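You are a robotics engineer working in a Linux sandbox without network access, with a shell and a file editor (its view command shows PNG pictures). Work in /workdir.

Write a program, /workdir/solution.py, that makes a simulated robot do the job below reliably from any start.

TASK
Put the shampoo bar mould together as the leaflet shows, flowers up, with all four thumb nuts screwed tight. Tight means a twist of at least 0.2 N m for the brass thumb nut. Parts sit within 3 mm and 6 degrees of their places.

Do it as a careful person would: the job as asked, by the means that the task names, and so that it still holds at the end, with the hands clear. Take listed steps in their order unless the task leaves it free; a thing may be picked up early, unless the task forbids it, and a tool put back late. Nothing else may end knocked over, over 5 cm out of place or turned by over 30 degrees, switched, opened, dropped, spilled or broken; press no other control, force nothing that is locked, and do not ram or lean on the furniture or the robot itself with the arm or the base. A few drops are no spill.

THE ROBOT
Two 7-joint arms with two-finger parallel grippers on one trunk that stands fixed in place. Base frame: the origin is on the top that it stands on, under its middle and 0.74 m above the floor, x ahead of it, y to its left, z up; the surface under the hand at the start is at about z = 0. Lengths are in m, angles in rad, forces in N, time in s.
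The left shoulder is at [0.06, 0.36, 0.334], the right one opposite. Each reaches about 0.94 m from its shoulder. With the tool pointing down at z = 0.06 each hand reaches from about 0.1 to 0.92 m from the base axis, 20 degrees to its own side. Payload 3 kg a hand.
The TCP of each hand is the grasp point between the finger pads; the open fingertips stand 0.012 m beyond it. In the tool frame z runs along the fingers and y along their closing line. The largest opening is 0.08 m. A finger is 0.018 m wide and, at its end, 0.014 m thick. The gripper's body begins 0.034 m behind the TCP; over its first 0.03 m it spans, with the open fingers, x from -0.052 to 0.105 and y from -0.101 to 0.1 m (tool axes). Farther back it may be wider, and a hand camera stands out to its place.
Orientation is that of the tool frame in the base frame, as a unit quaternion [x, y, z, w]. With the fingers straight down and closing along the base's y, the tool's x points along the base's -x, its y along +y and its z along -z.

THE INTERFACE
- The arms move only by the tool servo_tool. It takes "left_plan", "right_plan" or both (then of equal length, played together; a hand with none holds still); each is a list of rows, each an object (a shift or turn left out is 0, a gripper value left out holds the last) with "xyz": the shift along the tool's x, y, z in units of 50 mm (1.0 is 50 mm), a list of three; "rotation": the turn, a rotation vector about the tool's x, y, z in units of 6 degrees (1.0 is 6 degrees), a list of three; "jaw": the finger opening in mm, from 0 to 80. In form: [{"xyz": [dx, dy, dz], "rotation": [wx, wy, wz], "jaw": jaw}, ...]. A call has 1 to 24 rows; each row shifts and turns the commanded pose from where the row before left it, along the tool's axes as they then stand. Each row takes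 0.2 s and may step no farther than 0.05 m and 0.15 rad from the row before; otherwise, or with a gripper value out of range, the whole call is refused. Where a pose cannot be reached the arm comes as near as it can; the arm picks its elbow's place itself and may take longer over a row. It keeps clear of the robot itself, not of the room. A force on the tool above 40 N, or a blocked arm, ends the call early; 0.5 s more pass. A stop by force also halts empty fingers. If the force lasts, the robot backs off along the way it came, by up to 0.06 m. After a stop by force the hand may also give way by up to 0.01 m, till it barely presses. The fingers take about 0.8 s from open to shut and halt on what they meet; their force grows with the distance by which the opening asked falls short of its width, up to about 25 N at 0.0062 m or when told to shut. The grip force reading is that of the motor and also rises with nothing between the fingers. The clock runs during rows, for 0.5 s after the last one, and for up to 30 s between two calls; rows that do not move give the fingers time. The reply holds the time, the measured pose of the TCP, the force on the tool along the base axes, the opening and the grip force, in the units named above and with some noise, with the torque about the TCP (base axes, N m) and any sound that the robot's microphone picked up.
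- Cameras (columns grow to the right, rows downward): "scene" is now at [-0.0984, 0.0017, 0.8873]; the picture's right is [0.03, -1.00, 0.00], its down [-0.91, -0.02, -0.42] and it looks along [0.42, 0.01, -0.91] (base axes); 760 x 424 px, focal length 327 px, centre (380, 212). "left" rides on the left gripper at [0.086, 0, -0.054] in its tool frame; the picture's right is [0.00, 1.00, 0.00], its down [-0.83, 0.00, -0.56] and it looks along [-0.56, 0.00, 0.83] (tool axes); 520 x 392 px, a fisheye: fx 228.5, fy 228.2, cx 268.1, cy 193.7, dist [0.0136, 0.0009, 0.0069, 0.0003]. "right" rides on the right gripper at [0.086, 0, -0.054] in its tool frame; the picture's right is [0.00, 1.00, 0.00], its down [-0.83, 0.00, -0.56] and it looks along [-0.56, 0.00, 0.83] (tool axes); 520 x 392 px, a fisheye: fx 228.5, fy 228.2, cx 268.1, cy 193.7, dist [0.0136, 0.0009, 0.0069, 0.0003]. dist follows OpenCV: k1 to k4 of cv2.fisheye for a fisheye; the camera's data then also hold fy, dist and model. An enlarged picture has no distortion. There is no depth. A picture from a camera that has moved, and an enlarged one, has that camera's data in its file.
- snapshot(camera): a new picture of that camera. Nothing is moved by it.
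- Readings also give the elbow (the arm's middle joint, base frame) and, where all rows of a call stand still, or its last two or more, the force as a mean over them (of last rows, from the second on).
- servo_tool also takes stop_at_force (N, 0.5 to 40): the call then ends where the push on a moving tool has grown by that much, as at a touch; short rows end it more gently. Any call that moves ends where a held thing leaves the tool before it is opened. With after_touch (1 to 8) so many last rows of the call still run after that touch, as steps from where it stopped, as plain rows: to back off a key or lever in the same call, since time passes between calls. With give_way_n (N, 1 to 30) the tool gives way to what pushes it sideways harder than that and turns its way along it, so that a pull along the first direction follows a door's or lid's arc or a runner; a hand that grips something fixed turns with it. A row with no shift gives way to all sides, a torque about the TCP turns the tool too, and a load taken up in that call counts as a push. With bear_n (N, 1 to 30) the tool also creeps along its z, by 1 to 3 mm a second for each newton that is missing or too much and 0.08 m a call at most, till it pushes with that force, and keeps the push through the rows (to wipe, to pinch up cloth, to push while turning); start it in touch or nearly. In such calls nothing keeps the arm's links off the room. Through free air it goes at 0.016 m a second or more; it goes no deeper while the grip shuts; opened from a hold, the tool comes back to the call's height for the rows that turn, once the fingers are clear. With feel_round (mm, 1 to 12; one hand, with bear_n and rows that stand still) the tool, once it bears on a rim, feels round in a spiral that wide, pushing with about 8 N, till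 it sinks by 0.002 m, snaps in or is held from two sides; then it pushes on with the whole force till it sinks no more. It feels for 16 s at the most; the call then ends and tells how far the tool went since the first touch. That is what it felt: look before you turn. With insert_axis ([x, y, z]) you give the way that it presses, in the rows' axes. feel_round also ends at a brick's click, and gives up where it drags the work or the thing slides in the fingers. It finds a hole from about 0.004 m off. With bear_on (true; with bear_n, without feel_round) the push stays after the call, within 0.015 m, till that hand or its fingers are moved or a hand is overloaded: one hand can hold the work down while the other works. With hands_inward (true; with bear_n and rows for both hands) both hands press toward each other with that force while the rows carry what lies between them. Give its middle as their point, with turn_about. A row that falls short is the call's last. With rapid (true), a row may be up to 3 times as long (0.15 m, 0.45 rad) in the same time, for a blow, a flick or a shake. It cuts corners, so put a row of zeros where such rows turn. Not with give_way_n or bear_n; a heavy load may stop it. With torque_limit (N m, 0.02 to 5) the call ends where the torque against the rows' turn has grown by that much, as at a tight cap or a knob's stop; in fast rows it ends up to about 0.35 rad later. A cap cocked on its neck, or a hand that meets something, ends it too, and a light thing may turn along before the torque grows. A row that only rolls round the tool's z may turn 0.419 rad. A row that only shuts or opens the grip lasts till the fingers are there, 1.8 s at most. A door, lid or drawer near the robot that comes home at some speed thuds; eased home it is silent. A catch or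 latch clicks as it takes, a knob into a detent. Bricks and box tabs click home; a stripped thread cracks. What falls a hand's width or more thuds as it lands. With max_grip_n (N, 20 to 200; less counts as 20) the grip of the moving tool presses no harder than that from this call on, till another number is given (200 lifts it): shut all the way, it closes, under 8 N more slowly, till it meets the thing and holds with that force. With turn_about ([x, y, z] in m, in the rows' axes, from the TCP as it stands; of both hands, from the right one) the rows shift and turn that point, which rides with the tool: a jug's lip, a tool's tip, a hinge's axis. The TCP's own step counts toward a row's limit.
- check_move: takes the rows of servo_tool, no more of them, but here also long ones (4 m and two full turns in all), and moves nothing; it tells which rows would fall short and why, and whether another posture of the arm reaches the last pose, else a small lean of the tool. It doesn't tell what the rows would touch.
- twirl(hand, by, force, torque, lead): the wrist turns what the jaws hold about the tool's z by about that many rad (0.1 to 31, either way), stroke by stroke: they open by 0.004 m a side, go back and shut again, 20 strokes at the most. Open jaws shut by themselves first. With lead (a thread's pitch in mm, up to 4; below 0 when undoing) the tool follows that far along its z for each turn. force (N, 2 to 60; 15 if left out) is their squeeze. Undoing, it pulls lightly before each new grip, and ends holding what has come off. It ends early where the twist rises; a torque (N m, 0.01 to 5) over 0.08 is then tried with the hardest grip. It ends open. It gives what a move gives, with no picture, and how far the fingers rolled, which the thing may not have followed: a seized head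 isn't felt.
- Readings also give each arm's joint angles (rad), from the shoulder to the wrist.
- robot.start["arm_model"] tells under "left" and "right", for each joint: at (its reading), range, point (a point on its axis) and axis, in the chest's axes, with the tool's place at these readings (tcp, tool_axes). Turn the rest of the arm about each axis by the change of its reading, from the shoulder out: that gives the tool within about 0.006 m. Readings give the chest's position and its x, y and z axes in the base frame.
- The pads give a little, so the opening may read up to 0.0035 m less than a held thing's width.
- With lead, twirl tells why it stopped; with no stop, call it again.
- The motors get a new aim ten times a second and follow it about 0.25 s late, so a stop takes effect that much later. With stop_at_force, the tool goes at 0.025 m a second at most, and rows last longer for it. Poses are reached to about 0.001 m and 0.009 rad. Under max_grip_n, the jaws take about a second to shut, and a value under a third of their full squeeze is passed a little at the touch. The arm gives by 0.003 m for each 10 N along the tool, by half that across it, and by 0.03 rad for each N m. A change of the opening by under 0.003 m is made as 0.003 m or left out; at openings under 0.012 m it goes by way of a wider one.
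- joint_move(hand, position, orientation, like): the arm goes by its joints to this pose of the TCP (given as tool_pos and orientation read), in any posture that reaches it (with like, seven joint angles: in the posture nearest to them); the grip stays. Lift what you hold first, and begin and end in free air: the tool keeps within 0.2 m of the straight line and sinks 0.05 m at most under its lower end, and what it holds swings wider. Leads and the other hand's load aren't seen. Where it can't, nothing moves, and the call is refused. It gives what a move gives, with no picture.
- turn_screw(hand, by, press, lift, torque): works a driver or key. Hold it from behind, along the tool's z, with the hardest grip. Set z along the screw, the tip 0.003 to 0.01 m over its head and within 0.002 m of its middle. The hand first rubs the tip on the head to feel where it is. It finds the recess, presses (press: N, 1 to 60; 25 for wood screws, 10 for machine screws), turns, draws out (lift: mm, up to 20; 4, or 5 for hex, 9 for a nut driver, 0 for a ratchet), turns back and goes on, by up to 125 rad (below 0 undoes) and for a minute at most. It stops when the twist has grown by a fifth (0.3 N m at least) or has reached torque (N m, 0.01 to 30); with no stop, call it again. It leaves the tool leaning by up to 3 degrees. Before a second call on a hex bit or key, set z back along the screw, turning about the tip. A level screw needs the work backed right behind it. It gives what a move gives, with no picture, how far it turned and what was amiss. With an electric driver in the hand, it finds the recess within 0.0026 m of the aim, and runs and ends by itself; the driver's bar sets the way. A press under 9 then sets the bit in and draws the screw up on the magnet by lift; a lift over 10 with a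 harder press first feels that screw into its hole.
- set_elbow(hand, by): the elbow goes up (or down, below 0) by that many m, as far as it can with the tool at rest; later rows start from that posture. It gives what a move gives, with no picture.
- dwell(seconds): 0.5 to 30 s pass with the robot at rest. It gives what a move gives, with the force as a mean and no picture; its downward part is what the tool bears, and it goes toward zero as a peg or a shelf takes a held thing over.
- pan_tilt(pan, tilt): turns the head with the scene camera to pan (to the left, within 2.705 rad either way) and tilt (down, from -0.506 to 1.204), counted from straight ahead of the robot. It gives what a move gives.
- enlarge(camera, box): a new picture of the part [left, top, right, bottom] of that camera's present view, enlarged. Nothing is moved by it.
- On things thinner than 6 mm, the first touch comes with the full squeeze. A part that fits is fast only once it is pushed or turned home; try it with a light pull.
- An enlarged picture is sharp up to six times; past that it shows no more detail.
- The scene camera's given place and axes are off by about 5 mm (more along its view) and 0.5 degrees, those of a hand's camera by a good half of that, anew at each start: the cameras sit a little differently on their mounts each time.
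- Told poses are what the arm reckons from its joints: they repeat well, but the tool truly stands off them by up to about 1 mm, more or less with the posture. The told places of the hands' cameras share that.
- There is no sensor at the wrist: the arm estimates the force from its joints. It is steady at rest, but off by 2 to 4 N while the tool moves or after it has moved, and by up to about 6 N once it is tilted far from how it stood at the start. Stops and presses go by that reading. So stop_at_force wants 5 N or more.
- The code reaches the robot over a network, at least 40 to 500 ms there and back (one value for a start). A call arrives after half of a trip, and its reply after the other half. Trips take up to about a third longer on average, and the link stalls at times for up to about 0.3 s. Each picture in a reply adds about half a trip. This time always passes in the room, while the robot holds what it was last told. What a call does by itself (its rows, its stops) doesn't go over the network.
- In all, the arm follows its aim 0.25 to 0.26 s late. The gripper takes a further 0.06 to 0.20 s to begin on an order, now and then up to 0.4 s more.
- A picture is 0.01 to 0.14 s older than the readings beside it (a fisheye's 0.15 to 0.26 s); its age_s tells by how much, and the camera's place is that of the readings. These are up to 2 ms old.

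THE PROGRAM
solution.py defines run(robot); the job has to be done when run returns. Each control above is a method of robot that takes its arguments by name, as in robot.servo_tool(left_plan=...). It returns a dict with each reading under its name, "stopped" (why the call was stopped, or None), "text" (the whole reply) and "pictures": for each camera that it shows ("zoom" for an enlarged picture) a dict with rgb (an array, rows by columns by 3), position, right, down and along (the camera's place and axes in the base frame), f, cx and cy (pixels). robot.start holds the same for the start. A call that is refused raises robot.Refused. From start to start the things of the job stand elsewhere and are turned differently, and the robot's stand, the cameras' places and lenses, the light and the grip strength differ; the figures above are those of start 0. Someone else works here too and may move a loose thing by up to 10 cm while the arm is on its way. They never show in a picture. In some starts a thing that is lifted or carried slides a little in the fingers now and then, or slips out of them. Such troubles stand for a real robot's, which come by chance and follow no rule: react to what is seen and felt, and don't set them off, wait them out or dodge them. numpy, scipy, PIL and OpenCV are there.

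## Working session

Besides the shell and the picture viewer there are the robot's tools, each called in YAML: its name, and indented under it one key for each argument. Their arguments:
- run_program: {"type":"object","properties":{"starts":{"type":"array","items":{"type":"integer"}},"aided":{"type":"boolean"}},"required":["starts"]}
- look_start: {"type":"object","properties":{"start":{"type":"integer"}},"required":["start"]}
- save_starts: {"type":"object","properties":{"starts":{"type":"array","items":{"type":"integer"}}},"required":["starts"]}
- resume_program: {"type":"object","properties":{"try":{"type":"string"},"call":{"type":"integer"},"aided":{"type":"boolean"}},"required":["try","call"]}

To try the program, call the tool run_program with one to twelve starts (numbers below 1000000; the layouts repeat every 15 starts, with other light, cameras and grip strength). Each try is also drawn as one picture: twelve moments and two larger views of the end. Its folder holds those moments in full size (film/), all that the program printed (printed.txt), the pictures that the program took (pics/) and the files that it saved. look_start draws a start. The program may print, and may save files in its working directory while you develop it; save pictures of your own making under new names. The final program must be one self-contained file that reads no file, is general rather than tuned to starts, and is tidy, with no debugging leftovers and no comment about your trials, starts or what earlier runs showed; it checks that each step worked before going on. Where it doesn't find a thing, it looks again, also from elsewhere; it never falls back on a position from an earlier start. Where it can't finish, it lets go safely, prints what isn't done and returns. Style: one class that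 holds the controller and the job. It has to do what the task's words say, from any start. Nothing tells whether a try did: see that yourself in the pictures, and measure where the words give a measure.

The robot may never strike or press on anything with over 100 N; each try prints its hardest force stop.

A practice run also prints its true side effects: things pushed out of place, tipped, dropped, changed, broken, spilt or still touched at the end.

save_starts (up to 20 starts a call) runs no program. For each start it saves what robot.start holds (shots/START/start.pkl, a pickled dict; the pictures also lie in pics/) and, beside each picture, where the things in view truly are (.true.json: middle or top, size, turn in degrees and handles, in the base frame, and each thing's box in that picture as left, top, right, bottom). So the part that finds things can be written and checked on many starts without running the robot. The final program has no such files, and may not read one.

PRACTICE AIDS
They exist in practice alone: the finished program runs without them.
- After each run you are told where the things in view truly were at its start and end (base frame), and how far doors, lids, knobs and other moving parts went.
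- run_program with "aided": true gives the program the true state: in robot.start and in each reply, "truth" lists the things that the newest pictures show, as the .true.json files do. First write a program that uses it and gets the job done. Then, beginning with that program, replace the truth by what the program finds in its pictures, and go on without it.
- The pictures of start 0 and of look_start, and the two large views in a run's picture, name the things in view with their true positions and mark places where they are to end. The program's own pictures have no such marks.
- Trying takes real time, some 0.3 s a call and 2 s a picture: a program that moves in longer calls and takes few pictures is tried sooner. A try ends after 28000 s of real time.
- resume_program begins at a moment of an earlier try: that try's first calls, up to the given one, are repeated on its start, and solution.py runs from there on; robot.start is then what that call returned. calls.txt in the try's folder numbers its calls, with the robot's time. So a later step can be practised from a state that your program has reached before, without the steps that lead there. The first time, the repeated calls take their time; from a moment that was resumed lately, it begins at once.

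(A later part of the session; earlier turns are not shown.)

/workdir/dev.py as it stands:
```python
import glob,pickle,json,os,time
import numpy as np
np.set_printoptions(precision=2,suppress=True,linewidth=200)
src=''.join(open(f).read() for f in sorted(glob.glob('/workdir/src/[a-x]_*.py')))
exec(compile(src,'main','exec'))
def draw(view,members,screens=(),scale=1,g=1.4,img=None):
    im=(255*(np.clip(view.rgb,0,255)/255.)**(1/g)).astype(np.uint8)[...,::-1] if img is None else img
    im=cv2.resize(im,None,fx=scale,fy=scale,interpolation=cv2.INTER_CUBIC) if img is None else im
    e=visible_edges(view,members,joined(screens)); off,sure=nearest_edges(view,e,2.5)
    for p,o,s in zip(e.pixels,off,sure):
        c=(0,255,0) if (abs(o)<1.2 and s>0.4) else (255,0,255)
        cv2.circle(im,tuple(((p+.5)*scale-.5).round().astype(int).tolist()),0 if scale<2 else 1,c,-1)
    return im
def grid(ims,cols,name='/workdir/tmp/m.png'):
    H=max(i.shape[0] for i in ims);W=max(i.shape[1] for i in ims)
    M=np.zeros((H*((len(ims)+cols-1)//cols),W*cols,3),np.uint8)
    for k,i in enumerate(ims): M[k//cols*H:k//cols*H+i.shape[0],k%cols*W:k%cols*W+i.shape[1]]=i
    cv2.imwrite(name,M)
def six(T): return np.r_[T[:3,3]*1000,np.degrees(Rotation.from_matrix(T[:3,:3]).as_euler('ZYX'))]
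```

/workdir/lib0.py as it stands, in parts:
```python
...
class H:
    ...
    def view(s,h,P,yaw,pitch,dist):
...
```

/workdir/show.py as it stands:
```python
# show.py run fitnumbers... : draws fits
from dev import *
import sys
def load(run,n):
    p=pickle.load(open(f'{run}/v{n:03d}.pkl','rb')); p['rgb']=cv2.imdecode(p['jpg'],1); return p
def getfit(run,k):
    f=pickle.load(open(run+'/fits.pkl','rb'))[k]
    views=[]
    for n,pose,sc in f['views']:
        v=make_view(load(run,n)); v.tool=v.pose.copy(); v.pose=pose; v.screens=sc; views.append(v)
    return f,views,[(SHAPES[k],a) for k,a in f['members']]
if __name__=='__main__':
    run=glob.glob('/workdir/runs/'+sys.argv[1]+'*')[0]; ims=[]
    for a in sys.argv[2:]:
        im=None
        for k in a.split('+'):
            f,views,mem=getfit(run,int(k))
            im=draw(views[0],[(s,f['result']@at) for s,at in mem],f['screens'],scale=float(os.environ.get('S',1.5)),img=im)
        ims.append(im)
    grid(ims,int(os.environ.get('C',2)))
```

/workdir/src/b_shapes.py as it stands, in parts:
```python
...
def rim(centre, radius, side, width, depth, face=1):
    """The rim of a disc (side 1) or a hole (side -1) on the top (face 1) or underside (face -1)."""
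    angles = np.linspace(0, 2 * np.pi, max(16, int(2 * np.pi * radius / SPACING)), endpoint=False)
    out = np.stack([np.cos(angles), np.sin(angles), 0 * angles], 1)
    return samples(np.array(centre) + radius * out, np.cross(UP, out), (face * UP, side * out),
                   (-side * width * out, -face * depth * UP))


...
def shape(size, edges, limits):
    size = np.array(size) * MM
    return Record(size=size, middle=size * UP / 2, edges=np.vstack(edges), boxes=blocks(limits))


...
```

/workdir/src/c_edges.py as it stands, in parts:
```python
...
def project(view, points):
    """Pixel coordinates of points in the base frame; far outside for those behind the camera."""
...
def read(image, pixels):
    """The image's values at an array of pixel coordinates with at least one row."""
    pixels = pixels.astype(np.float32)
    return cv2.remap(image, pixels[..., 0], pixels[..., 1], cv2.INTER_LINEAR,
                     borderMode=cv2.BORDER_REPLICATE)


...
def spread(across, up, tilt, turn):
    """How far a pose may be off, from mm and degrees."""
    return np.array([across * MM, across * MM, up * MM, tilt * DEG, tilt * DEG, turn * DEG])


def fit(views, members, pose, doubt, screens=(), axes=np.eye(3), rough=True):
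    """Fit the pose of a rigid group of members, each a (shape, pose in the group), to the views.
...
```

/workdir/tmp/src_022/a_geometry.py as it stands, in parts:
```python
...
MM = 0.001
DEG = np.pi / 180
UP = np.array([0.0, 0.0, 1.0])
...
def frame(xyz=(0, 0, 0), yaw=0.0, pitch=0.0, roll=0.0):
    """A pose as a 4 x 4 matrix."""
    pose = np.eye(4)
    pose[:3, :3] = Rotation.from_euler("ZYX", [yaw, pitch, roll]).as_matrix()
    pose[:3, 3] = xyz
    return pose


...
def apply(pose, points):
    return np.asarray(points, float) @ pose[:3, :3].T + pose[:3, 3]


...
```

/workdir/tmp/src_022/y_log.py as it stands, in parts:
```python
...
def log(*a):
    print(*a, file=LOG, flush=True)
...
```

View /workdir/tmp/m.png

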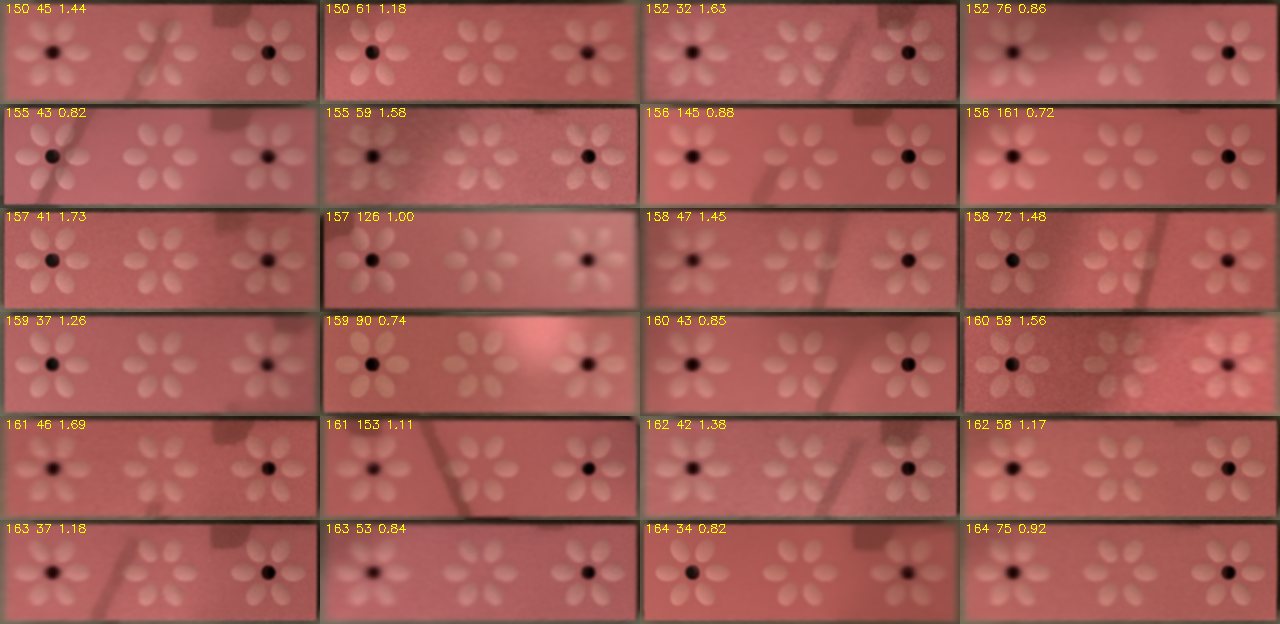

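```bash
cd /workdir; export PYTHONPATH=$PYTHONPATH:.:tmp; export OMP_NUM_THREADS=1 OPENBLAS_NUM_THREADS=1; python - <<'E'
from show import *
import re
def pet(view,pose,ph=0):
    a=(np.arange(12)*30+ph)*DEG
    pts=np.array([[(x+13*np.cos(t),13*np.sin(t),9.6) for t in a] for x in (-54,0,54)])*MM
    g=np.log(read(view.rgb,project(view,apply(pose,pts)))[...,1]+4)
    return np.median(g[:,::2]-g[:,1::2])
for pre in ('022','019'):
  for run in sorted(glob.glob('/workdir/runs/'+pre+'*')):
    L=open(run+'/log.txt').read().split('\n'); out=[]
    for i,l in enumerate(L):
        if l.startswith('TAKE flower'):
            j=next((j for j in range(i,i+9) if 'measure_loose flower' in L[j]),None)
            if not j: continue
            f,views,mem=getfit(run,int(re.search(r'fit#(\d+)',L[j]).group(1)))
            out.append('%.3f/%.3f(%s)'%(pet(views[0],f['result']),pet(views[0],f['result'],15),re.search(r'sure (\S+)',L[j]).group(1)))
    print(run[-12:],*out)
run='/workdir/runs/022_start161'
def nut(R,r,h,zh):
    return shape((26,26,14),[rim((0,0,zh),R,1,5,50),rim((0,0,14),r,1,3,4),rim((0,0,14),h,-1,3,50)],[(-10.5,10.5,-4,4,0,zh),(-4,4,-10.5,10.5,0,zh),(-8,8,-8,8,0,zh),(-4,4,-4,4,zh,14)])
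V=[getfit(run,k) for k in (371,372,375,378)]
import itertools
res=[]
for R,r,h,zh in itertools.product((11.25,12),(5.5,6,6.5),(2.8,3.3),(9.5,10,10.5)):
    o=[]
    for f,views,mem in V:
        t=[x for x in load(run,f['views'][0][0])['truth'] if x.get('tilt',0)>170][0]
        g=fit(views,[(nut(R,r,h,zh),np.eye(4))],frame(np.array(t['centre'])-0.007*UP),spread(2,1,0.3,0.3),rough=True)
        o.append(g.support)
    res.append((np.mean(o),R,r,h,zh,np.round(o,2)))
for x in sorted(res,key=lambda x:-x[0])[:8]: print(x)
E
```

```text
022_start150 0.219/0.022(0.95) 0.233/-0.001(0.95)
022_start152 0.216/-0.025(0.75) 0.219/0.063(0.95) 0.229/-0.007(0.98)
022_start155 0.240/-0.039(0.99) 0.219/-0.025(0.93)
022_start156 0.222/-0.025(0.99) 0.227/-0.015(0.99)
022_start157 0.233/0.010(0.93) 0.214/-0.037(0.96) 0.228/-0.003(0.94) 0.189/-0.017(0.98)
022_start158 0.214/-0.014(0.92) 0.208/-0.008(0.92) 0.225/0.002(0.96)
022_start159 0.224/-0.001(0.97) 0.231/-0.018(0.97) 0.210/0.007(0.97) 0.222/-0.002(0.98)
022_start160 0.219/0.000(0.98) 0.228/0.019(0.94)
022_start161 0.217/-0.013(0.93) 0.193/0.046(0.91) 0.212/-0.011(0.95) 0.233/0.000(0.98) 0.226/0.007(0.98) 0.233/-0.007(0.95)
022_start162 0.233/-0.045(0.75) 0.224/0.000(0.97)
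022_start163 0.226/-0.026(0.95) 0.224/-0.031(0.93)
022_start164 0.232/-0.001(0.97) 0.246/0.013(0.98) 0.228/-0.030(0.97)
019_start135 0.226/0.037(0.90) 0.240/-0.001(0.94)
019_start136 0.220/0.047(0.95) 0.225/-0.009(0.98) 0.231/0.001(0.97)
019_start138 0.232/-0.011(0.93) 0.221/0.004(0.95)
019_start139 0.244/-0.024(0.97) 0.206/-0.008(0.92)
019_start141 0.238/-0.004(0.95) 0.226/-0.008(0.93)
019_start143 0.234/-0.012(0.98) -0.009/-0.006(0.27) 0.244/0.008(0.93)
019_start144 0.223/-0.015(0.98) 0.229/-0.016(0.97)
019_start149 0.224/-0.026(0.96) 0.228/0.007(0.96)
(np.float64(0.7496730363493784), 11.25, 6.5, 2.8, 10.5, array([0.64, 0.86, 0.73, 0.77]))
(np.float64(0.7309829905722819), 11.25, 6.5, 3.3, 10.5, array([0.66, 0.83, 0.72, 0.71]))
(np.float64(0.730241758777648), 12, 6.5, 3.3, 10.5, array([0.74, 0.81, 0.68, 0.7 ]))
(np.float64(0.7147749842090984), 12, 6.5, 2.8, 10.5, array([0.71, 0.79, 0.64, 0.72]))
(np.float64(0.7063337403337886), 11.25, 6.5, 3.3, 10, array([0.66, 0.84, 0.67, 0.65]))
(np.float64(0.7021138663471757), 12, 6.5, 2.8, 9.5, array([0.71, 0.75, 0.68, 0.67]))
(np.float64(0.6967896262241049), 11.25, 6.5, 2.8, 10, array([0.61, 0.82, 0.64, 0.71]))
(np.float64(0.6870652984699639), 12, 6.5, 3.3, 9.5, array([0.75, 0.77, 0.61, 0.62]))
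```

```bash
cd /workdir && ls && cat build.sh && wc -l src/*.py && cat src/m_job.py
```

```text
build.sh
dev.py
kin.py
lib0.py
mont.py
pics
plantest.py
rect.py
runs
shots
show.py
solution.py
src
start0
t1.py
t10.py
t11.py
t12.py
t13.py
t14.py
t15.py
t16.py
t17.py
t18.py
t19.py
t2.py
t20.py
t21.py
t22.py
t23.py
t24.py
t25.py
t26.py
t27.py
t3.py
t4.py
t5.py
t6.py
t7.py
t8.py
t9.py
tmp
#!/bin/bash
# build.sh log|final|extra.py [state.pkl]
cd /workdir
case $1 in
 log) cat src/[a-x]_*.py src/y_log.py > solution.py;;
 final) cat src/[a-x]_*.py > solution.py;;
 *) cat src/[a-x]_*.py src/y_log.py $1 > solution.py
    [ -n "$2" ] && python -c "
import base64,zlib,sys
print('BLOB = %r' % base64.b64encode(zlib.compress(open('$2','rb').read())).decode())" >> solution.py;;
esac
python -c "import ast;ast.parse(open('solution.py').read())" && wc -l solution.py
  136 src/a_geometry.py
  169 src/b_shapes.py
  213 src/c_edges.py
  215 src/d_search.py
  146 src/e_arm.py
  856 src/m_job.py
  121 src/y_log.py
 1856 total
# ---------------------------------------------------------------- the controller and the job

TRAVEL_HEIGHT = 0.21
MIDDLE = np.array([0.33, 0, 0.3])
LOOKOUTS = [
    Record(at=(0.27, 0, 0.25), yaw=-180, xs=[(20, 400)], ys=[(-300, 30), (-30, 300)]),
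    Record(at=(0.42, 0.37, 0.365), yaw=-100, xs=[(0, 330), (290, 600)], ys=[(-100, 280), (240, 560)]),
]
HOVER = 0.06
NEAR = 0.025
DITHERS = [np.array([0.8 * along * MM, 0.5 * across * MM, 0, 1.5 * across * DEG, 0, 0])
           for along, across in ((0, 0), (1, 1), (-1, -1), (1, -1), (-1, 1))]
THREAD_PITCH = 1 * MM
ROLL_STEP = 0.415
NUT_OPENING = 34 * MM
SLACK = 0.8 * MM
TIGHT = 0.24
ATTEMPTS = 6


class MouldAssembler:
    """Moves the arms, keeps track of the parts and does the leaflet's steps in their order.

    A step that goes wrong raises RuntimeError; the hand then withdraws, the bench is surveyed
    anew and the step is planned again from what is seen.
    """

    def __init__(self, robot):
        self.robot, self.reading = robot, robot.start
        self.arms = {hand: make_arm(robot.start, hand) for hand in HANDS}
        self.body = {other(hand): joined([HEAD_POST, keep_out(arm), parked_boxes(arm, 0.022)])
                     for hand, arm in self.arms.items()}
        self.head_error = np.eye(4)
        self.working = None
        self.held = None
        self.room = None
        self.base = None
        self.holders = joined([])
        self.loose = []
        self.fitted = 0
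        self.refused = []

    # ------------------------------------------------------------ moving

    def call(self, control, **arguments):
        try:
            reply = getattr(self.robot, control)(**arguments)
        except self.robot.Refused as refusal:
            self.reading = self.robot.dwell(seconds=0.5)
            for hand in HANDS:
                self.arms[hand].aim = self.tool(hand)
            raise RuntimeError(f"{control} was refused: {refusal}") from refusal
        if "left_tool_pos" in reply:
            self.reading = reply
        return reply

    def tool(self, hand):
        turn = Rotation.from_quat(self.reading[hand + "_orientation"]).as_matrix()
        return pose_of(turn.T, self.reading[hand + "_tool_pos"])

    def opening(self, hand):
        return self.reading[hand + "_grip_width"]

    def angles(self, hand):
        return np.array(self.reading[hand + "_joint angles"])

    def servo(self, hand, rows, **options):
        """Play some rows. Tells whether nothing stopped them and none fell short."""
        reply = self.call("servo_tool", **{hand + "_plan": rows}, **options)
        return not reply["stopped"] and "out of reach" not in reply["text"]

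    def slide(self, hand, target, step=0.04, rest=0, jaw=None, **options):
        """Move in a straight line, then stand for some rows. Tells whether the hand got there.

        The rows count from the pose last commanded, so that the servo's errors don't add up.
        """
        arm = self.arms[hand]
        start, move = arm.aim, inverse(arm.aim) @ target
        shift, turn = move[:3, 3], Rotation.from_matrix(move[:3, :3]).as_rotvec()
        count = min(int(max(np.linalg.norm(shift) / step, np.linalg.norm(turn) / 0.12)) + 1, 24 - rest)
        rows = [{"xyz": (Rotation.from_rotvec(-turn * index / count).apply(shift)
                         / count / 0.05).tolist(), "rotation": (turn / count / (6 * DEG)).tolist()}
                for index in range(count)] + still_rows(rest)
        if jaw is not None:
            rows[0].update(jaw_row(jaw))
        free = self.servo(hand, rows, **options)
        if not free:
            done = (inverse(start) @ self.tool(hand))[:3, 3] @ shift / (shift @ shift + 1e-6)
            target = nudged(start, done * np.r_[shift, turn], start[:3, :3], start[:3, 3])
        arrived = apart(self.tool(hand), target, 0.08) < 6 * MM
        arm.aim = target if arrived else self.tool(hand)
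        return arrived and free

    def reach(self, hand, target, **options):
        """Slide to a pose that has to be reached."""
        if not self.slide(hand, target, **options):
            self.refused.append((hand, target))
            raise RuntimeError("the hand was held up on its way")

    def overhead(self, hand, tool):
        """A pose at travelling height over this one, moved clear of the robot if need be, or None."""
        arm = self.arms[hand]
        rise = max(TRAVEL_HEIGHT - tool[2, 3], 0) * UP
        ways = unit(np.array([tool[:3, 3] - arm.points[1], MIDDLE - tool[:3, 3], -tool[:3, 2]]) * [1, 1, 0])
        for aside in [0 * UP] + [length * way for length in (0.03, 0.06, 0.1, 0.14) for way in ways]:
            pose = shifted(tool, rise + aside)
            angles = posture(arm, pose)
            if angles is not None and min(
                    gap(joined([placed(PALM, pose), limbs(arm, angles)]), self.body[hand]),
                    gap(placed(PALM, pose), arm.pedestal)) > 5 * MM:
                return pose
        return None

    def swing(self, hand, end):
        """Go by the joints through free air, by way of the bench's middle where that is clearer."""
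        arm, obstacles = self.arms[hand], self.obstacles(hand)
        load = joined([PALM, fingers(self.opening(hand)), self.held_boxes(hand, np.eye(4))])
        start, middle = self.angles(hand), posture(arm, frame(MIDDLE, -arm.side * 50 * DEG) @ DOWNWARD)
        middle[6] = (start[6] + end[6]) / 2

        def room(route):
            return min(gap(placed(load, forward(arm, angles)[0]), obstacles)
                       for first, last in zip([start] + route, route)
                       for angles in np.linspace(first, last, 10)[1:-1])

        for angles in max([[end], [middle, end]], key=room):
            pose = forward(arm, angles)[0]
            reply = self.call("joint_move", hand=hand, position=pose[:3, 3].tolist(),
                              orientation=Rotation.from_matrix(pose[:3, :3]).as_quat().tolist(),
                              like=angles.tolist())
            arm.aim = self.tool(hand) if reply["stopped"] else pose
            if reply["stopped"]:
                raise RuntimeError("the arm was held up on its way")

    def rise(self, hand):
        aim = self.arms[hand].aim
        if aim[2, 3] < TRAVEL_HEIGHT - 0.02:
            above = self.overhead(hand, aim)
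            self.reach(hand, shifted(aim, 0.08 * UP) if above is None else above, step=0.045)

    def park(self, hand):
        arm = self.arms[hand]
        rest = forward(arm, REST)[0]
        if apart(self.tool(hand), rest, 0.05) > 0.02:
            self.rise(hand)
            try:
                self.swing(hand, REST)
            except RuntimeError:
                self.slide(hand, shifted(arm.aim, 0.1 * unit((rest - arm.aim)[:3, 3])))
                self.swing(hand, REST)

    def travel(self, hand, target):
        """Bring the hand over the target at travelling height, with the other arm out of the way."""
        above = self.overhead(hand, target)
        if above is None:
            raise RuntimeError("a pose is out of reach")
        self.park(other(hand))
        self.working = hand
        self.rise(hand)
        try:
            self.swing(hand, posture(self.arms[hand], above))
        except RuntimeError:
            self.refused.append((hand, target))
            raise

    # ------------------------------------------------------------ what is where

    def mould(self):
        """The base and what is fitted to it, as (shape, pose on the base)."""
        return [(SHAPES["base"], np.eye(4))] + [(SHAPES[seat.kind], seat.pose)
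                                                for seat in SEATS[:self.fitted]]

    def mould_boxes(self):
        if self.base is None:
            return joined([])
        return joined(placed(form.boxes, self.base @ at) for form, at in self.mould())

    def loose_boxes(self, without=None):
        return joined(boxes_of(part) for part in self.loose if part is not without)

    def things(self, without=None):
        return joined([self.mould_boxes(), self.loose_boxes(without)])

    def carries(self, hand):
        return self.held is not None and self.held.hand == hand

    def held_boxes(self, hand, tool):
        return placed(boxes_of(self.held), tool) if self.carries(hand) else joined([])

    def obstacles(self, hand, without=None):
        """What stands in this hand's way once the other arm is parked; the bench is left out."""
        return joined([self.body[hand], self.holders, self.things(without)]
                      + ([self.room.fixtures] if self.room else []))

    def missing(self, kind):
        """How many parts of a kind are still needed and not known of."""
        known = self.loose + ([self.held] if self.held else [])
        return (sum(seat.kind == kind for seat in SEATS[self.fitted:])
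                - sum(part.kind == kind for part in known))

    def proud(self, seat, pose):
        """How high a part at this pose stands over its seat, at its higher end."""
        ends = np.outer([-0.5, 0.5], SHAPES[seat.kind].size * [1, 0, 0])
        return apply(inverse(self.base @ seat.pose) @ pose, ends)[:, 2].max()

    # ------------------------------------------------------------ looking

    def enlarge(self, camera, lens, boxes):
        pixels = project(lens, corners(boxes).reshape(-1, 3))
        low = np.clip(pixels.min(0), 0, lens.size - 40)
        high = np.clip(pixels.max(0), low + 40, lens.size)
        box = [int(value) for value in (*low, *high)]
        return make_view(self.call("enlarge", camera=camera, box=box)["pictures"]["zoom"])

    def look(self, hand, at=None):
        """A view from a hand's camera, enlarged round some boxes if they are given."""
        arm = self.arms[hand]
        if at is None:
            view = make_view(self.call("snapshot", camera=hand)["pictures"][hand])
        else:
            view = self.enlarge(hand, changed(arm.lens, pose=self.tool(hand) @ arm.camera), at)
        view.tool = self.tool(hand)
        view.tool[:3, :3] = view.pose[:3, :3] @ arm.camera[:3, :3].T
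        view.pose = view.tool @ arm.camera @ arm.mount
        view.screens = placed(joined([fingers(self.opening(hand)), PALM[:2]]), view.tool, MM)
        return view

    def head_sight(self):
        """The whole bench as the head sees it, with the arms out of the way."""
        for hand in sorted(HANDS, key=lambda hand: hand != self.working):
            self.park(hand)
        lens = make_lens(self.call("snapshot", camera="scene")["pictures"]["scene"])
        views = [self.enlarge("scene", lens, blocks([(*x, *y, 0, 0)]))
                 for x in ((-20, 330), (290, 640)) for y in ((-560, 70), (30, 660))]
        return make_sight([changed(view, pose=inverse(self.head_error) @ view.pose) for view in views])

    def hand_sight(self, hand, lookout):
        """A stretch of the bench as a hand sees it. Lookouts are mirrored for the right hand."""
        side = self.arms[hand].side
        self.travel(hand, frame(lookout.at * np.array([1, side, 1]), side * lookout.yaw * DEG) @ DOWNWARD)
        self.servo(hand, [jaw_row(WIDE_OPEN)])
        return make_sight([self.look(hand, blocks([(*x, *side * np.array(y), 0, 0)]))
                           for x in lookout.xs for y in lookout.ys])

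    def find_base(self, sight):
        """Look for the base where it was last seen, then anywhere, turned as little as may be."""
        def near(pose):
            return fit(sight.views, self.mould(), on_mat(pose), spread(5, 0.4, 0.2, 2))

        known = self.base is not None
        found = known and near(self.base)
        if not found or sureness(found) < 0.6:
            before = heading(self.base) if known else 0
            fits = [near(frame(pose[:3, 3], before + wrap(heading(pose) - before, np.pi)))
                    for pose in likely_places(sight, "base", FLOORS[0], 4, joined([]))]
            found = max(fits, key=sureness, default=None)
        if not found or sureness(found) < 0.5:
            raise RuntimeError("the base isn't seen")
        self.base = found.pose

    def admit(self, part):
        """Count a part among the loose ones if one is missing and nothing else is in its place."""
        overlap = min(SHAPES[part.kind].size[1] / 2 - 4 * MM, 5 * MM)
        wanted = self.missing(part.kind) > 0 and gap(boxes_of(part), self.things()) > -overlap
        if wanted:
            self.loose.append(part)
        return wanted

    def look_alikes(self, kind, floor):
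        """The known things that a search for a kind of part at this height could take for one."""
        alike = [boxes_of(part) for part in self.loose if PAINT[part.kind] == PAINT[kind]]
        alike += [placed(SHAPES[seat.kind].boxes, self.base @ seat.pose) for seat in SEATS[:self.fitted]
                  if PAINT[seat.kind] == PAINT[kind]]
        if floor == FLOORS[0] and PAINT[kind] != "brass":
            alike.append(self.mould_boxes())
        if PAINT[kind] == "pale":
            alike += [self.room.leaflet] + [placed(parked_boxes(arm, 0), np.eye(4), 0.015)
                                            for arm in self.arms.values()]
        return joined(alike)

    def find_part(self, sight, kind, floor):
        """Look for one more part of a kind at about this height. Tells whether one was found."""
        form, supports = SHAPES[kind], joined([self.room.bench, self.things()])
        for place in likely_places(sight, kind, floor, 12, self.look_alikes(kind, floor)):
            starts = [pose for pose in resting_poses(form, place, supports)
                      if floor == FLOORS[0] or raised(pose)]
            found = starts and fit_resting(sight.views, form, starts, 5, [self.things()])
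            if (found and sureness(found) > 0.58 and paint_share(sight, kind, found.pose) > 0.5
                    and self.admit(Record(kind=kind, pose=found.pose))):
                return True
        return False

    def find_parts(self, sight):
        """Search the bench for the missing parts, and then the tops of the things on it."""
< truncated lines 358-607 >
...isn't in the fingers")

    def close_in(self, plan):
        """Bring the open fingers near the part, looking until it stays where it is seen."""
        hand, part, pick = plan.hand, plan.part, plan.pick
        self.travel(hand, pick.hover)
        self.reach(hand, pick.hover, jaw=pick.opening + 8 * MM, rest=1)
        for look in range(4):
            view = self.look(hand)
            if not self.measure_loose(view, part, 2 if look else 5, steady=look > 0):
                self.loose = [lying for lying in self.loose if lying is not part]
                raise RuntimeError(f"the {part.kind} isn't where it was")
            for lying in () if look else self.loose:
                if lying is not part and gap(boxes_of(lying), boxes_of(part), 0.05) < 0.05:
                    self.measure_loose(view, lying, 3)
            pick = self.pick_up(hand, part, plan.grip, self.obstacles(hand, part))
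            if not pick:
                return None
            near = shifted(pick.tool, NEAR * pick.way)
            if apart(near, self.arms[hand].aim, 0.05) < 2 * MM:
                return pick
            self.reach(hand, near, step=0.015, jaw=pick.opening, rest=1)
        raise RuntimeError(f"the {part.kind} doesn't stay in its place")

    def take(self, plan):
        """Grip the part and lift it. Tells whether the plan still held at a close look."""
        hand, part, pick = plan.hand, plan.part, self.close_in(plan)
        if not pick:
            return False
        self.reach(hand, pick.tool, step=0.005, stop_at_force=8)
        self.loose = [lying for lying in self.loose if lying is not part]
        gripped = inverse(plan.grip.pose)
        self.held = Record(kind=part.kind, hand=hand, pose=gripped, gripped=gripped, lay=part.pose, troubles=0)
        self.servo(hand, [jaw_row(0)])
        self.check_grip()
        self.reach(hand, shifted(pick.tool, 0.015 * pick.way), step=0.005, stop_at_force=15)
        self.reach(hand, pick.hover)
        self.check_grip()
        return True

    def release(self, hand, opening):
        self.servo(hand, [jaw_row(opening)])
        self.held = None
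        self.reach(hand, shifted(self.arms[hand].aim, HOVER * UP), step=0.025, rest=1)

    def stage(self, plan):
        """Set the held part down on the free spot that the plan names."""
        hand, kind = plan.hand, self.held.kind
        self.travel(hand, plan.put.hover)
        self.reach(hand, shifted(plan.put.tool, 0.04 * UP), rest=1)
        self.check_grip()
        self.measure_held(self.look(hand))
        tool = plan.goal @ inverse(self.held.pose)
        self.reach(hand, shifted(tool, 0.012 * UP), step=0.02)
        self.slide(hand, shifted(tool, -0.5 * MM * UP), step=0.004, stop_at_force=6)
        self.loose.append(Record(kind=kind, pose=on_mat(plan.goal)))
        self.release(hand, plan.put.opening)

    def measure_fitting(self, hand, doubt):
        self.check_grip()
        view = self.look(hand)
        self.measure_base(hand, view, doubt)
        if not self.measure_held(view):
            raise RuntimeError(f"the {self.held.kind} isn't seen in the hand")

    def line_up(self, hand, seat, goal):
        """Hold the part just over its guides, looking again until it needs no correction."""
        for look in range(4):
            put = self.set_down(hand, seat.kind, self.base @ goal, inverse(self.held.pose),
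                                self.obstacles(hand), seat.drop)
            if not put:
                raise RuntimeError(f"the {seat.kind} can't be fitted as it is held")
            put.ready = shifted(put.tool, (seat.entry - put.height + 7 * MM) * UP)
            if look == 3 or look and apart(put.ready, self.arms[hand].aim, 0.1) < 2.5 * MM:
                return put
            self.reach(hand, put.ready, rest=1)
            if apart(self.tool(hand), put.ready, 0) > 1.8 * MM:
                self.arms[hand].aim = self.tool(hand)
            self.measure_fitting(hand, 1)

    def left_to_go(self, hand, seat):
        """How much deeper the held part has to go before it may be let go."""
        self.measure_fitting(hand, 1)
        return self.proud(seat, self.tool(hand) @ self.held.pose) - seat.drop - 1.5 * MM

    def push_in(self, hand, seat, tool):
        """Lower the hand to a pose, once more and harder if the part stops just short of it."""
        for force in (9, 12):
            self.slide(hand, tool, step=0.005, stop_at_force=force)
            left = self.left_to_go(hand, seat)
            if not 0 < left < 2 * MM:
                break
        return left <= 0

    def steer_in(self, hand, seat):
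        """Slide a nut from its rod's tip toward the middle under a light push, until it sinks."""
        for _ in range(3):
            miss = (self.base @ seat.pose - self.tool(hand) @ self.held.pose)[:3, 3] * [1, 1, 0]
            shift = (miss + 0.7 * MM * unit(miss)) @ self.tool(hand)[:3, :3]
            self.servo(hand, still_rows(2) + [{"xyz": (shift / 4 / 0.05).tolist()}] * 4 + still_rows(2),
                       bear_n=8)
            self.arms[hand].aim = self.tool(hand)
            if self.left_to_go(hand, seat) <= 0:
                return True
        return False

    def lower(self, plan, seat):
        """Lower the held part until its guides have it, a hair aside each time that it is blocked."""
        hand, goal = plan.hand, inverse(self.base) @ plan.goal
        self.travel(hand, shifted(plan.put.tool, seat.entry * UP))
        self.measure_fitting(hand, 4)
        for dither in DITHERS:
            put = self.line_up(hand, seat, goal)
            start, end = (nudged(shifted(pose, -depth * UP), dither, plan.goal[:3, :3], pose[:3, 3])
                          for pose, depth in ((put.ready, 3 * MM), (put.tool, (put.height == 0) * MM)))
            self.reach(hand, start)
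            if self.push_in(hand, seat, end) or seat.kind == "thumb nut" and self.steer_in(hand, seat):
                return put
            self.slide(hand, shifted(self.arms[hand].aim, (put.ready - self.tool(hand))[2, 3] * UP),
                       step=0.01)
        self.refused.append((hand, put.tool))
        raise RuntimeError(f"the {seat.kind} doesn't go in")

    def press_home(self, hand, seat, put, force):
        """Press on a part with the shut fingers. Gives how high over its seat they felt it."""
        clear = self.arms[hand].aim
        self.servo(hand, [jaw_row(0)])
        self.slide(hand, shifted(put.tool, -put.height * UP), step=0.005, stop_at_force=force)
        tips = corners(placed(fingers(0), inverse(self.base @ seat.pose) @ self.tool(hand)))
        self.reach(hand, clear, jaw=put.opening, rest=2)
        return tips[..., 2].min() - SHAPES[seat.kind].size[2]

    def insert(self, plan, seat):
        """Fit the held part and let go; if it sticks on its way down, press it home."""
        hand, put = plan.hand, self.lower(plan, seat)
        self.release(hand, put.opening)
        pose = self.measure_seated(hand, seat, 1)
        height = self.proud(seat, pose)
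        for force in (10, 20):
            if height > seat.proud:
                felt = self.press_home(hand, seat, put, force)
                pose = self.measure_seated(hand, seat, 1)
                height = np.clip(felt, self.proud(seat, pose) - 4 * MM, self.proud(seat, pose))
        if height > seat.proud + MM:
            self.loose.append(Record(kind=seat.kind, pose=pose))
            raise RuntimeError(f"the {seat.kind} doesn't sit in its place")
        self.fitted += 1

    # ------------------------------------------------------------ turning the nuts

    def nut_centre(self, seat):
        """Where the hand holds a nut on its rod: with the fingertips just clear of the bar."""
        return apply(self.base @ seat.pose, (FINGERTIP + 3 * MM) * UP)

    def straddle(self, seat):
        """Bring the open fingers round a nut on its rod. Gives the sweep that they can make."""
        sweep = self.plan_turning(seat)
        hover = frame(self.nut_centre(seat) + 0.035 * UP, sweep.yaw) @ DOWNWARD
        self.travel(sweep.hand, hover)
        self.reach(sweep.hand, hover, jaw=NUT_OPENING, rest=1)
        self.centre_on(sweep, seat, 3)
        return sweep

    def centre_on(self, sweep, seat, doubt):
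        """Look at a nut on its rod and centre the hand on it. Gives its height over its seat."""
        height = self.proud(seat, self.measure_seated(sweep.hand, seat, doubt))
        self.reach(sweep.hand, frame(self.nut_centre(seat), sweep.yaw) @ DOWNWARD, step=0.005,
                   stop_at_force=10)
        return height

    def stroke(self, hand, turning, returning):
        """Play the rows that turn a nut, open the fingers and play the rows that lead back."""
        if not self.servo(hand, turning + [jaw_row(NUT_OPENING)] + returning):
            self.servo(hand, [jaw_row(NUT_OPENING)])
            self.arms[hand].aim = self.tool(hand)
            raise RuntimeError("the hand was held up at a thumb nut")

    def run_down(self, sweep, seat):
        """Spin a nut down its rod to just over the bar, pressing a little to make the thread bite."""
        for _ in range(80 // sweep.steps):
            steps = int((self.centre_on(sweep, seat, 1) - SLACK) / THREAD_PITCH * 2 * np.pi / ROLL_STEP)
            if steps < 6:
                return
            for done in range(0, min(steps, 4 * sweep.steps), sweep.steps):
                count = min(sweep.steps, steps - done)
                self.stroke(sweep.hand, [jaw_row(0), {"xyz": [0, 0, 0.025]}] + roll_rows(count, ROLL_STEP),
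                            [{"xyz": [0, 0, -0.025]}] + roll_rows(count, -ROLL_STEP))
        raise RuntimeError("a thumb nut doesn't run down its rod")

    def meets_twist(self, sweep):
        """Give a nut one slow stroke. Tells whether it met the twist that counts as tight.

        The twist is felt only roughly, so the stroke then goes on, till the fingers slip on the nut.
        """
        hand, start, step = sweep.hand, self.arms[sweep.hand].aim, ROLL_STEP / 2
        self.servo(hand, [jaw_row(0)])
        met = not self.servo(hand, roll_rows(2 * sweep.steps - 2, step), torque_limit=TIGHT)
        rolled = wrap(heading(start) - heading(self.tool(hand)) - 2) + 2
        more = int(np.clip(round(2 * sweep.steps - rolled / step), 1, 8))
        rolled += more * step
        count = int(rolled / ROLL_STEP) + 1
        self.stroke(hand, roll_rows(more, step), roll_rows(count, -rolled / count))
        self.arms[hand].aim = self.tool(hand)
        self.reach(hand, start, stop_at_force=10)
        return met

    def tighten(self, sweep, seat):
        """Turn a nut on until it lies on the bar and has met the twist in several strokes running."""
        met = 0
        for _ in range(90 // sweep.steps + 2):
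            met = met + 1 if self.meets_twist(sweep) else 0
            if met * min(sweep.steps, 4) >= 12 and self.centre_on(sweep, seat, 1) < SLACK:
                return
        raise RuntimeError("a thumb nut doesn't get tight")

    def screw(self, seat, tight):
        sweep = self.straddle(seat)
        self.run_down(sweep, seat)
        if tight:
            self.tighten(sweep, seat)
        self.reach(sweep.hand, shifted(self.arms[sweep.hand].aim, HOVER * UP), step=0.025)

    # ------------------------------------------------------------ the job

    def set_up(self):
        """Find the room and the base, bring the three cameras to agree and find the parts."""
        self.call("pan_tilt", pan=0.0, tilt=1.15)
        self.head_error, self.base, self.loose = np.eye(4), None, []
        sight = self.head_sight()
        self.room = find_room(sight)
        self.find_base(sight)
        seen = fit(sight.views, self.mould(), self.base, spread(3, 6, 0.5, 0.5)).pose
        for hand in HANDS:
            self.calibrate(hand)
        self.head_error = seen @ inverse(self.base)
        sight = self.head_sight()
        self.room = find_room(sight)
        self.survey(sight)
        self.holders = joined(holder_boxes(part) for part in self.loose if "divider" in part.kind)

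    def fill(self, seat):
        """Fit a part to the seat, moving it first if it can't be fitted from where it lies."""
        for _ in range(6):
            plan, fits = self.choose(seat)
            if not self.held and not self.take(plan):
                continue
            if fits:
                self.insert(plan, seat)
                return
            self.stage(plan)
        raise RuntimeError(f"there is no room to grip the {seat.kind}")

    def recover(self):
        """Withdraw the hand and find out how things stand."""
        if self.held and self.holding():
            self.held.troubles += 1
        elif self.held or self.working and self.reading[self.working + "_grip_force"] > 5:
            self.held = None
            self.servo(self.working, [jaw_row(self.opening(self.working) + 6 * MM)])
        if self.room and self.holders.size:
            self.survey(self.head_sight())

    def persist(self, step):
        """Try a step until it works. Gives what went wrong last if it never does."""
        trouble = None
        for _ in range(ATTEMPTS):
            try:
                if trouble:
                    self.recover()
                step()
                return None
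            except RuntimeError as error:
                trouble = error
        return trouble

    def clear_away(self):
        """Set down what is still held and take both hands away."""
        if self.held:
            around = {hand: self.obstacles(hand) for hand in HANDS}
            plan = self.plan_staging(self.held, None, around)
            if plan:
                self.stage(plan)
        for hand in sorted(HANDS, key=lambda hand: hand != self.working):
            self.park(hand)

    def steps(self):
        """The leaflet's steps. A bar would tip if one nut pressed it before the other is down."""
        def fitting(seat):
            return f"fit a {seat.kind}", functools.partial(self.fill, seat)

        def screwing(seat, tight):
            return f"{'tighten' if tight else 'run down'} a thumb nut", functools.partial(self.screw, seat, tight)

        steps = [("find the parts", self.set_up)] + [fitting(seat) for seat in SEATS[:-4]]
        for first, second in (SEATS[-4:-2], SEATS[-2:]):
            steps += [fitting(first), screwing(first, False), fitting(second), screwing(second, True),
                      screwing(first, True)]
        return steps

    def work(self):
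        steps = self.steps()
        for index, (_, step) in enumerate(steps):
            trouble = self.persist(step)
            if trouble:
                print(f"Stopped, as {trouble}. Not done:", "; ".join(name for name, _ in steps[index:]))
                break
        trouble = self.persist(self.clear_away)
        if trouble:
            print(f"The hands aren't clear, as {trouble}.")


def run(robot):
    MouldAssembler(robot).work()
```

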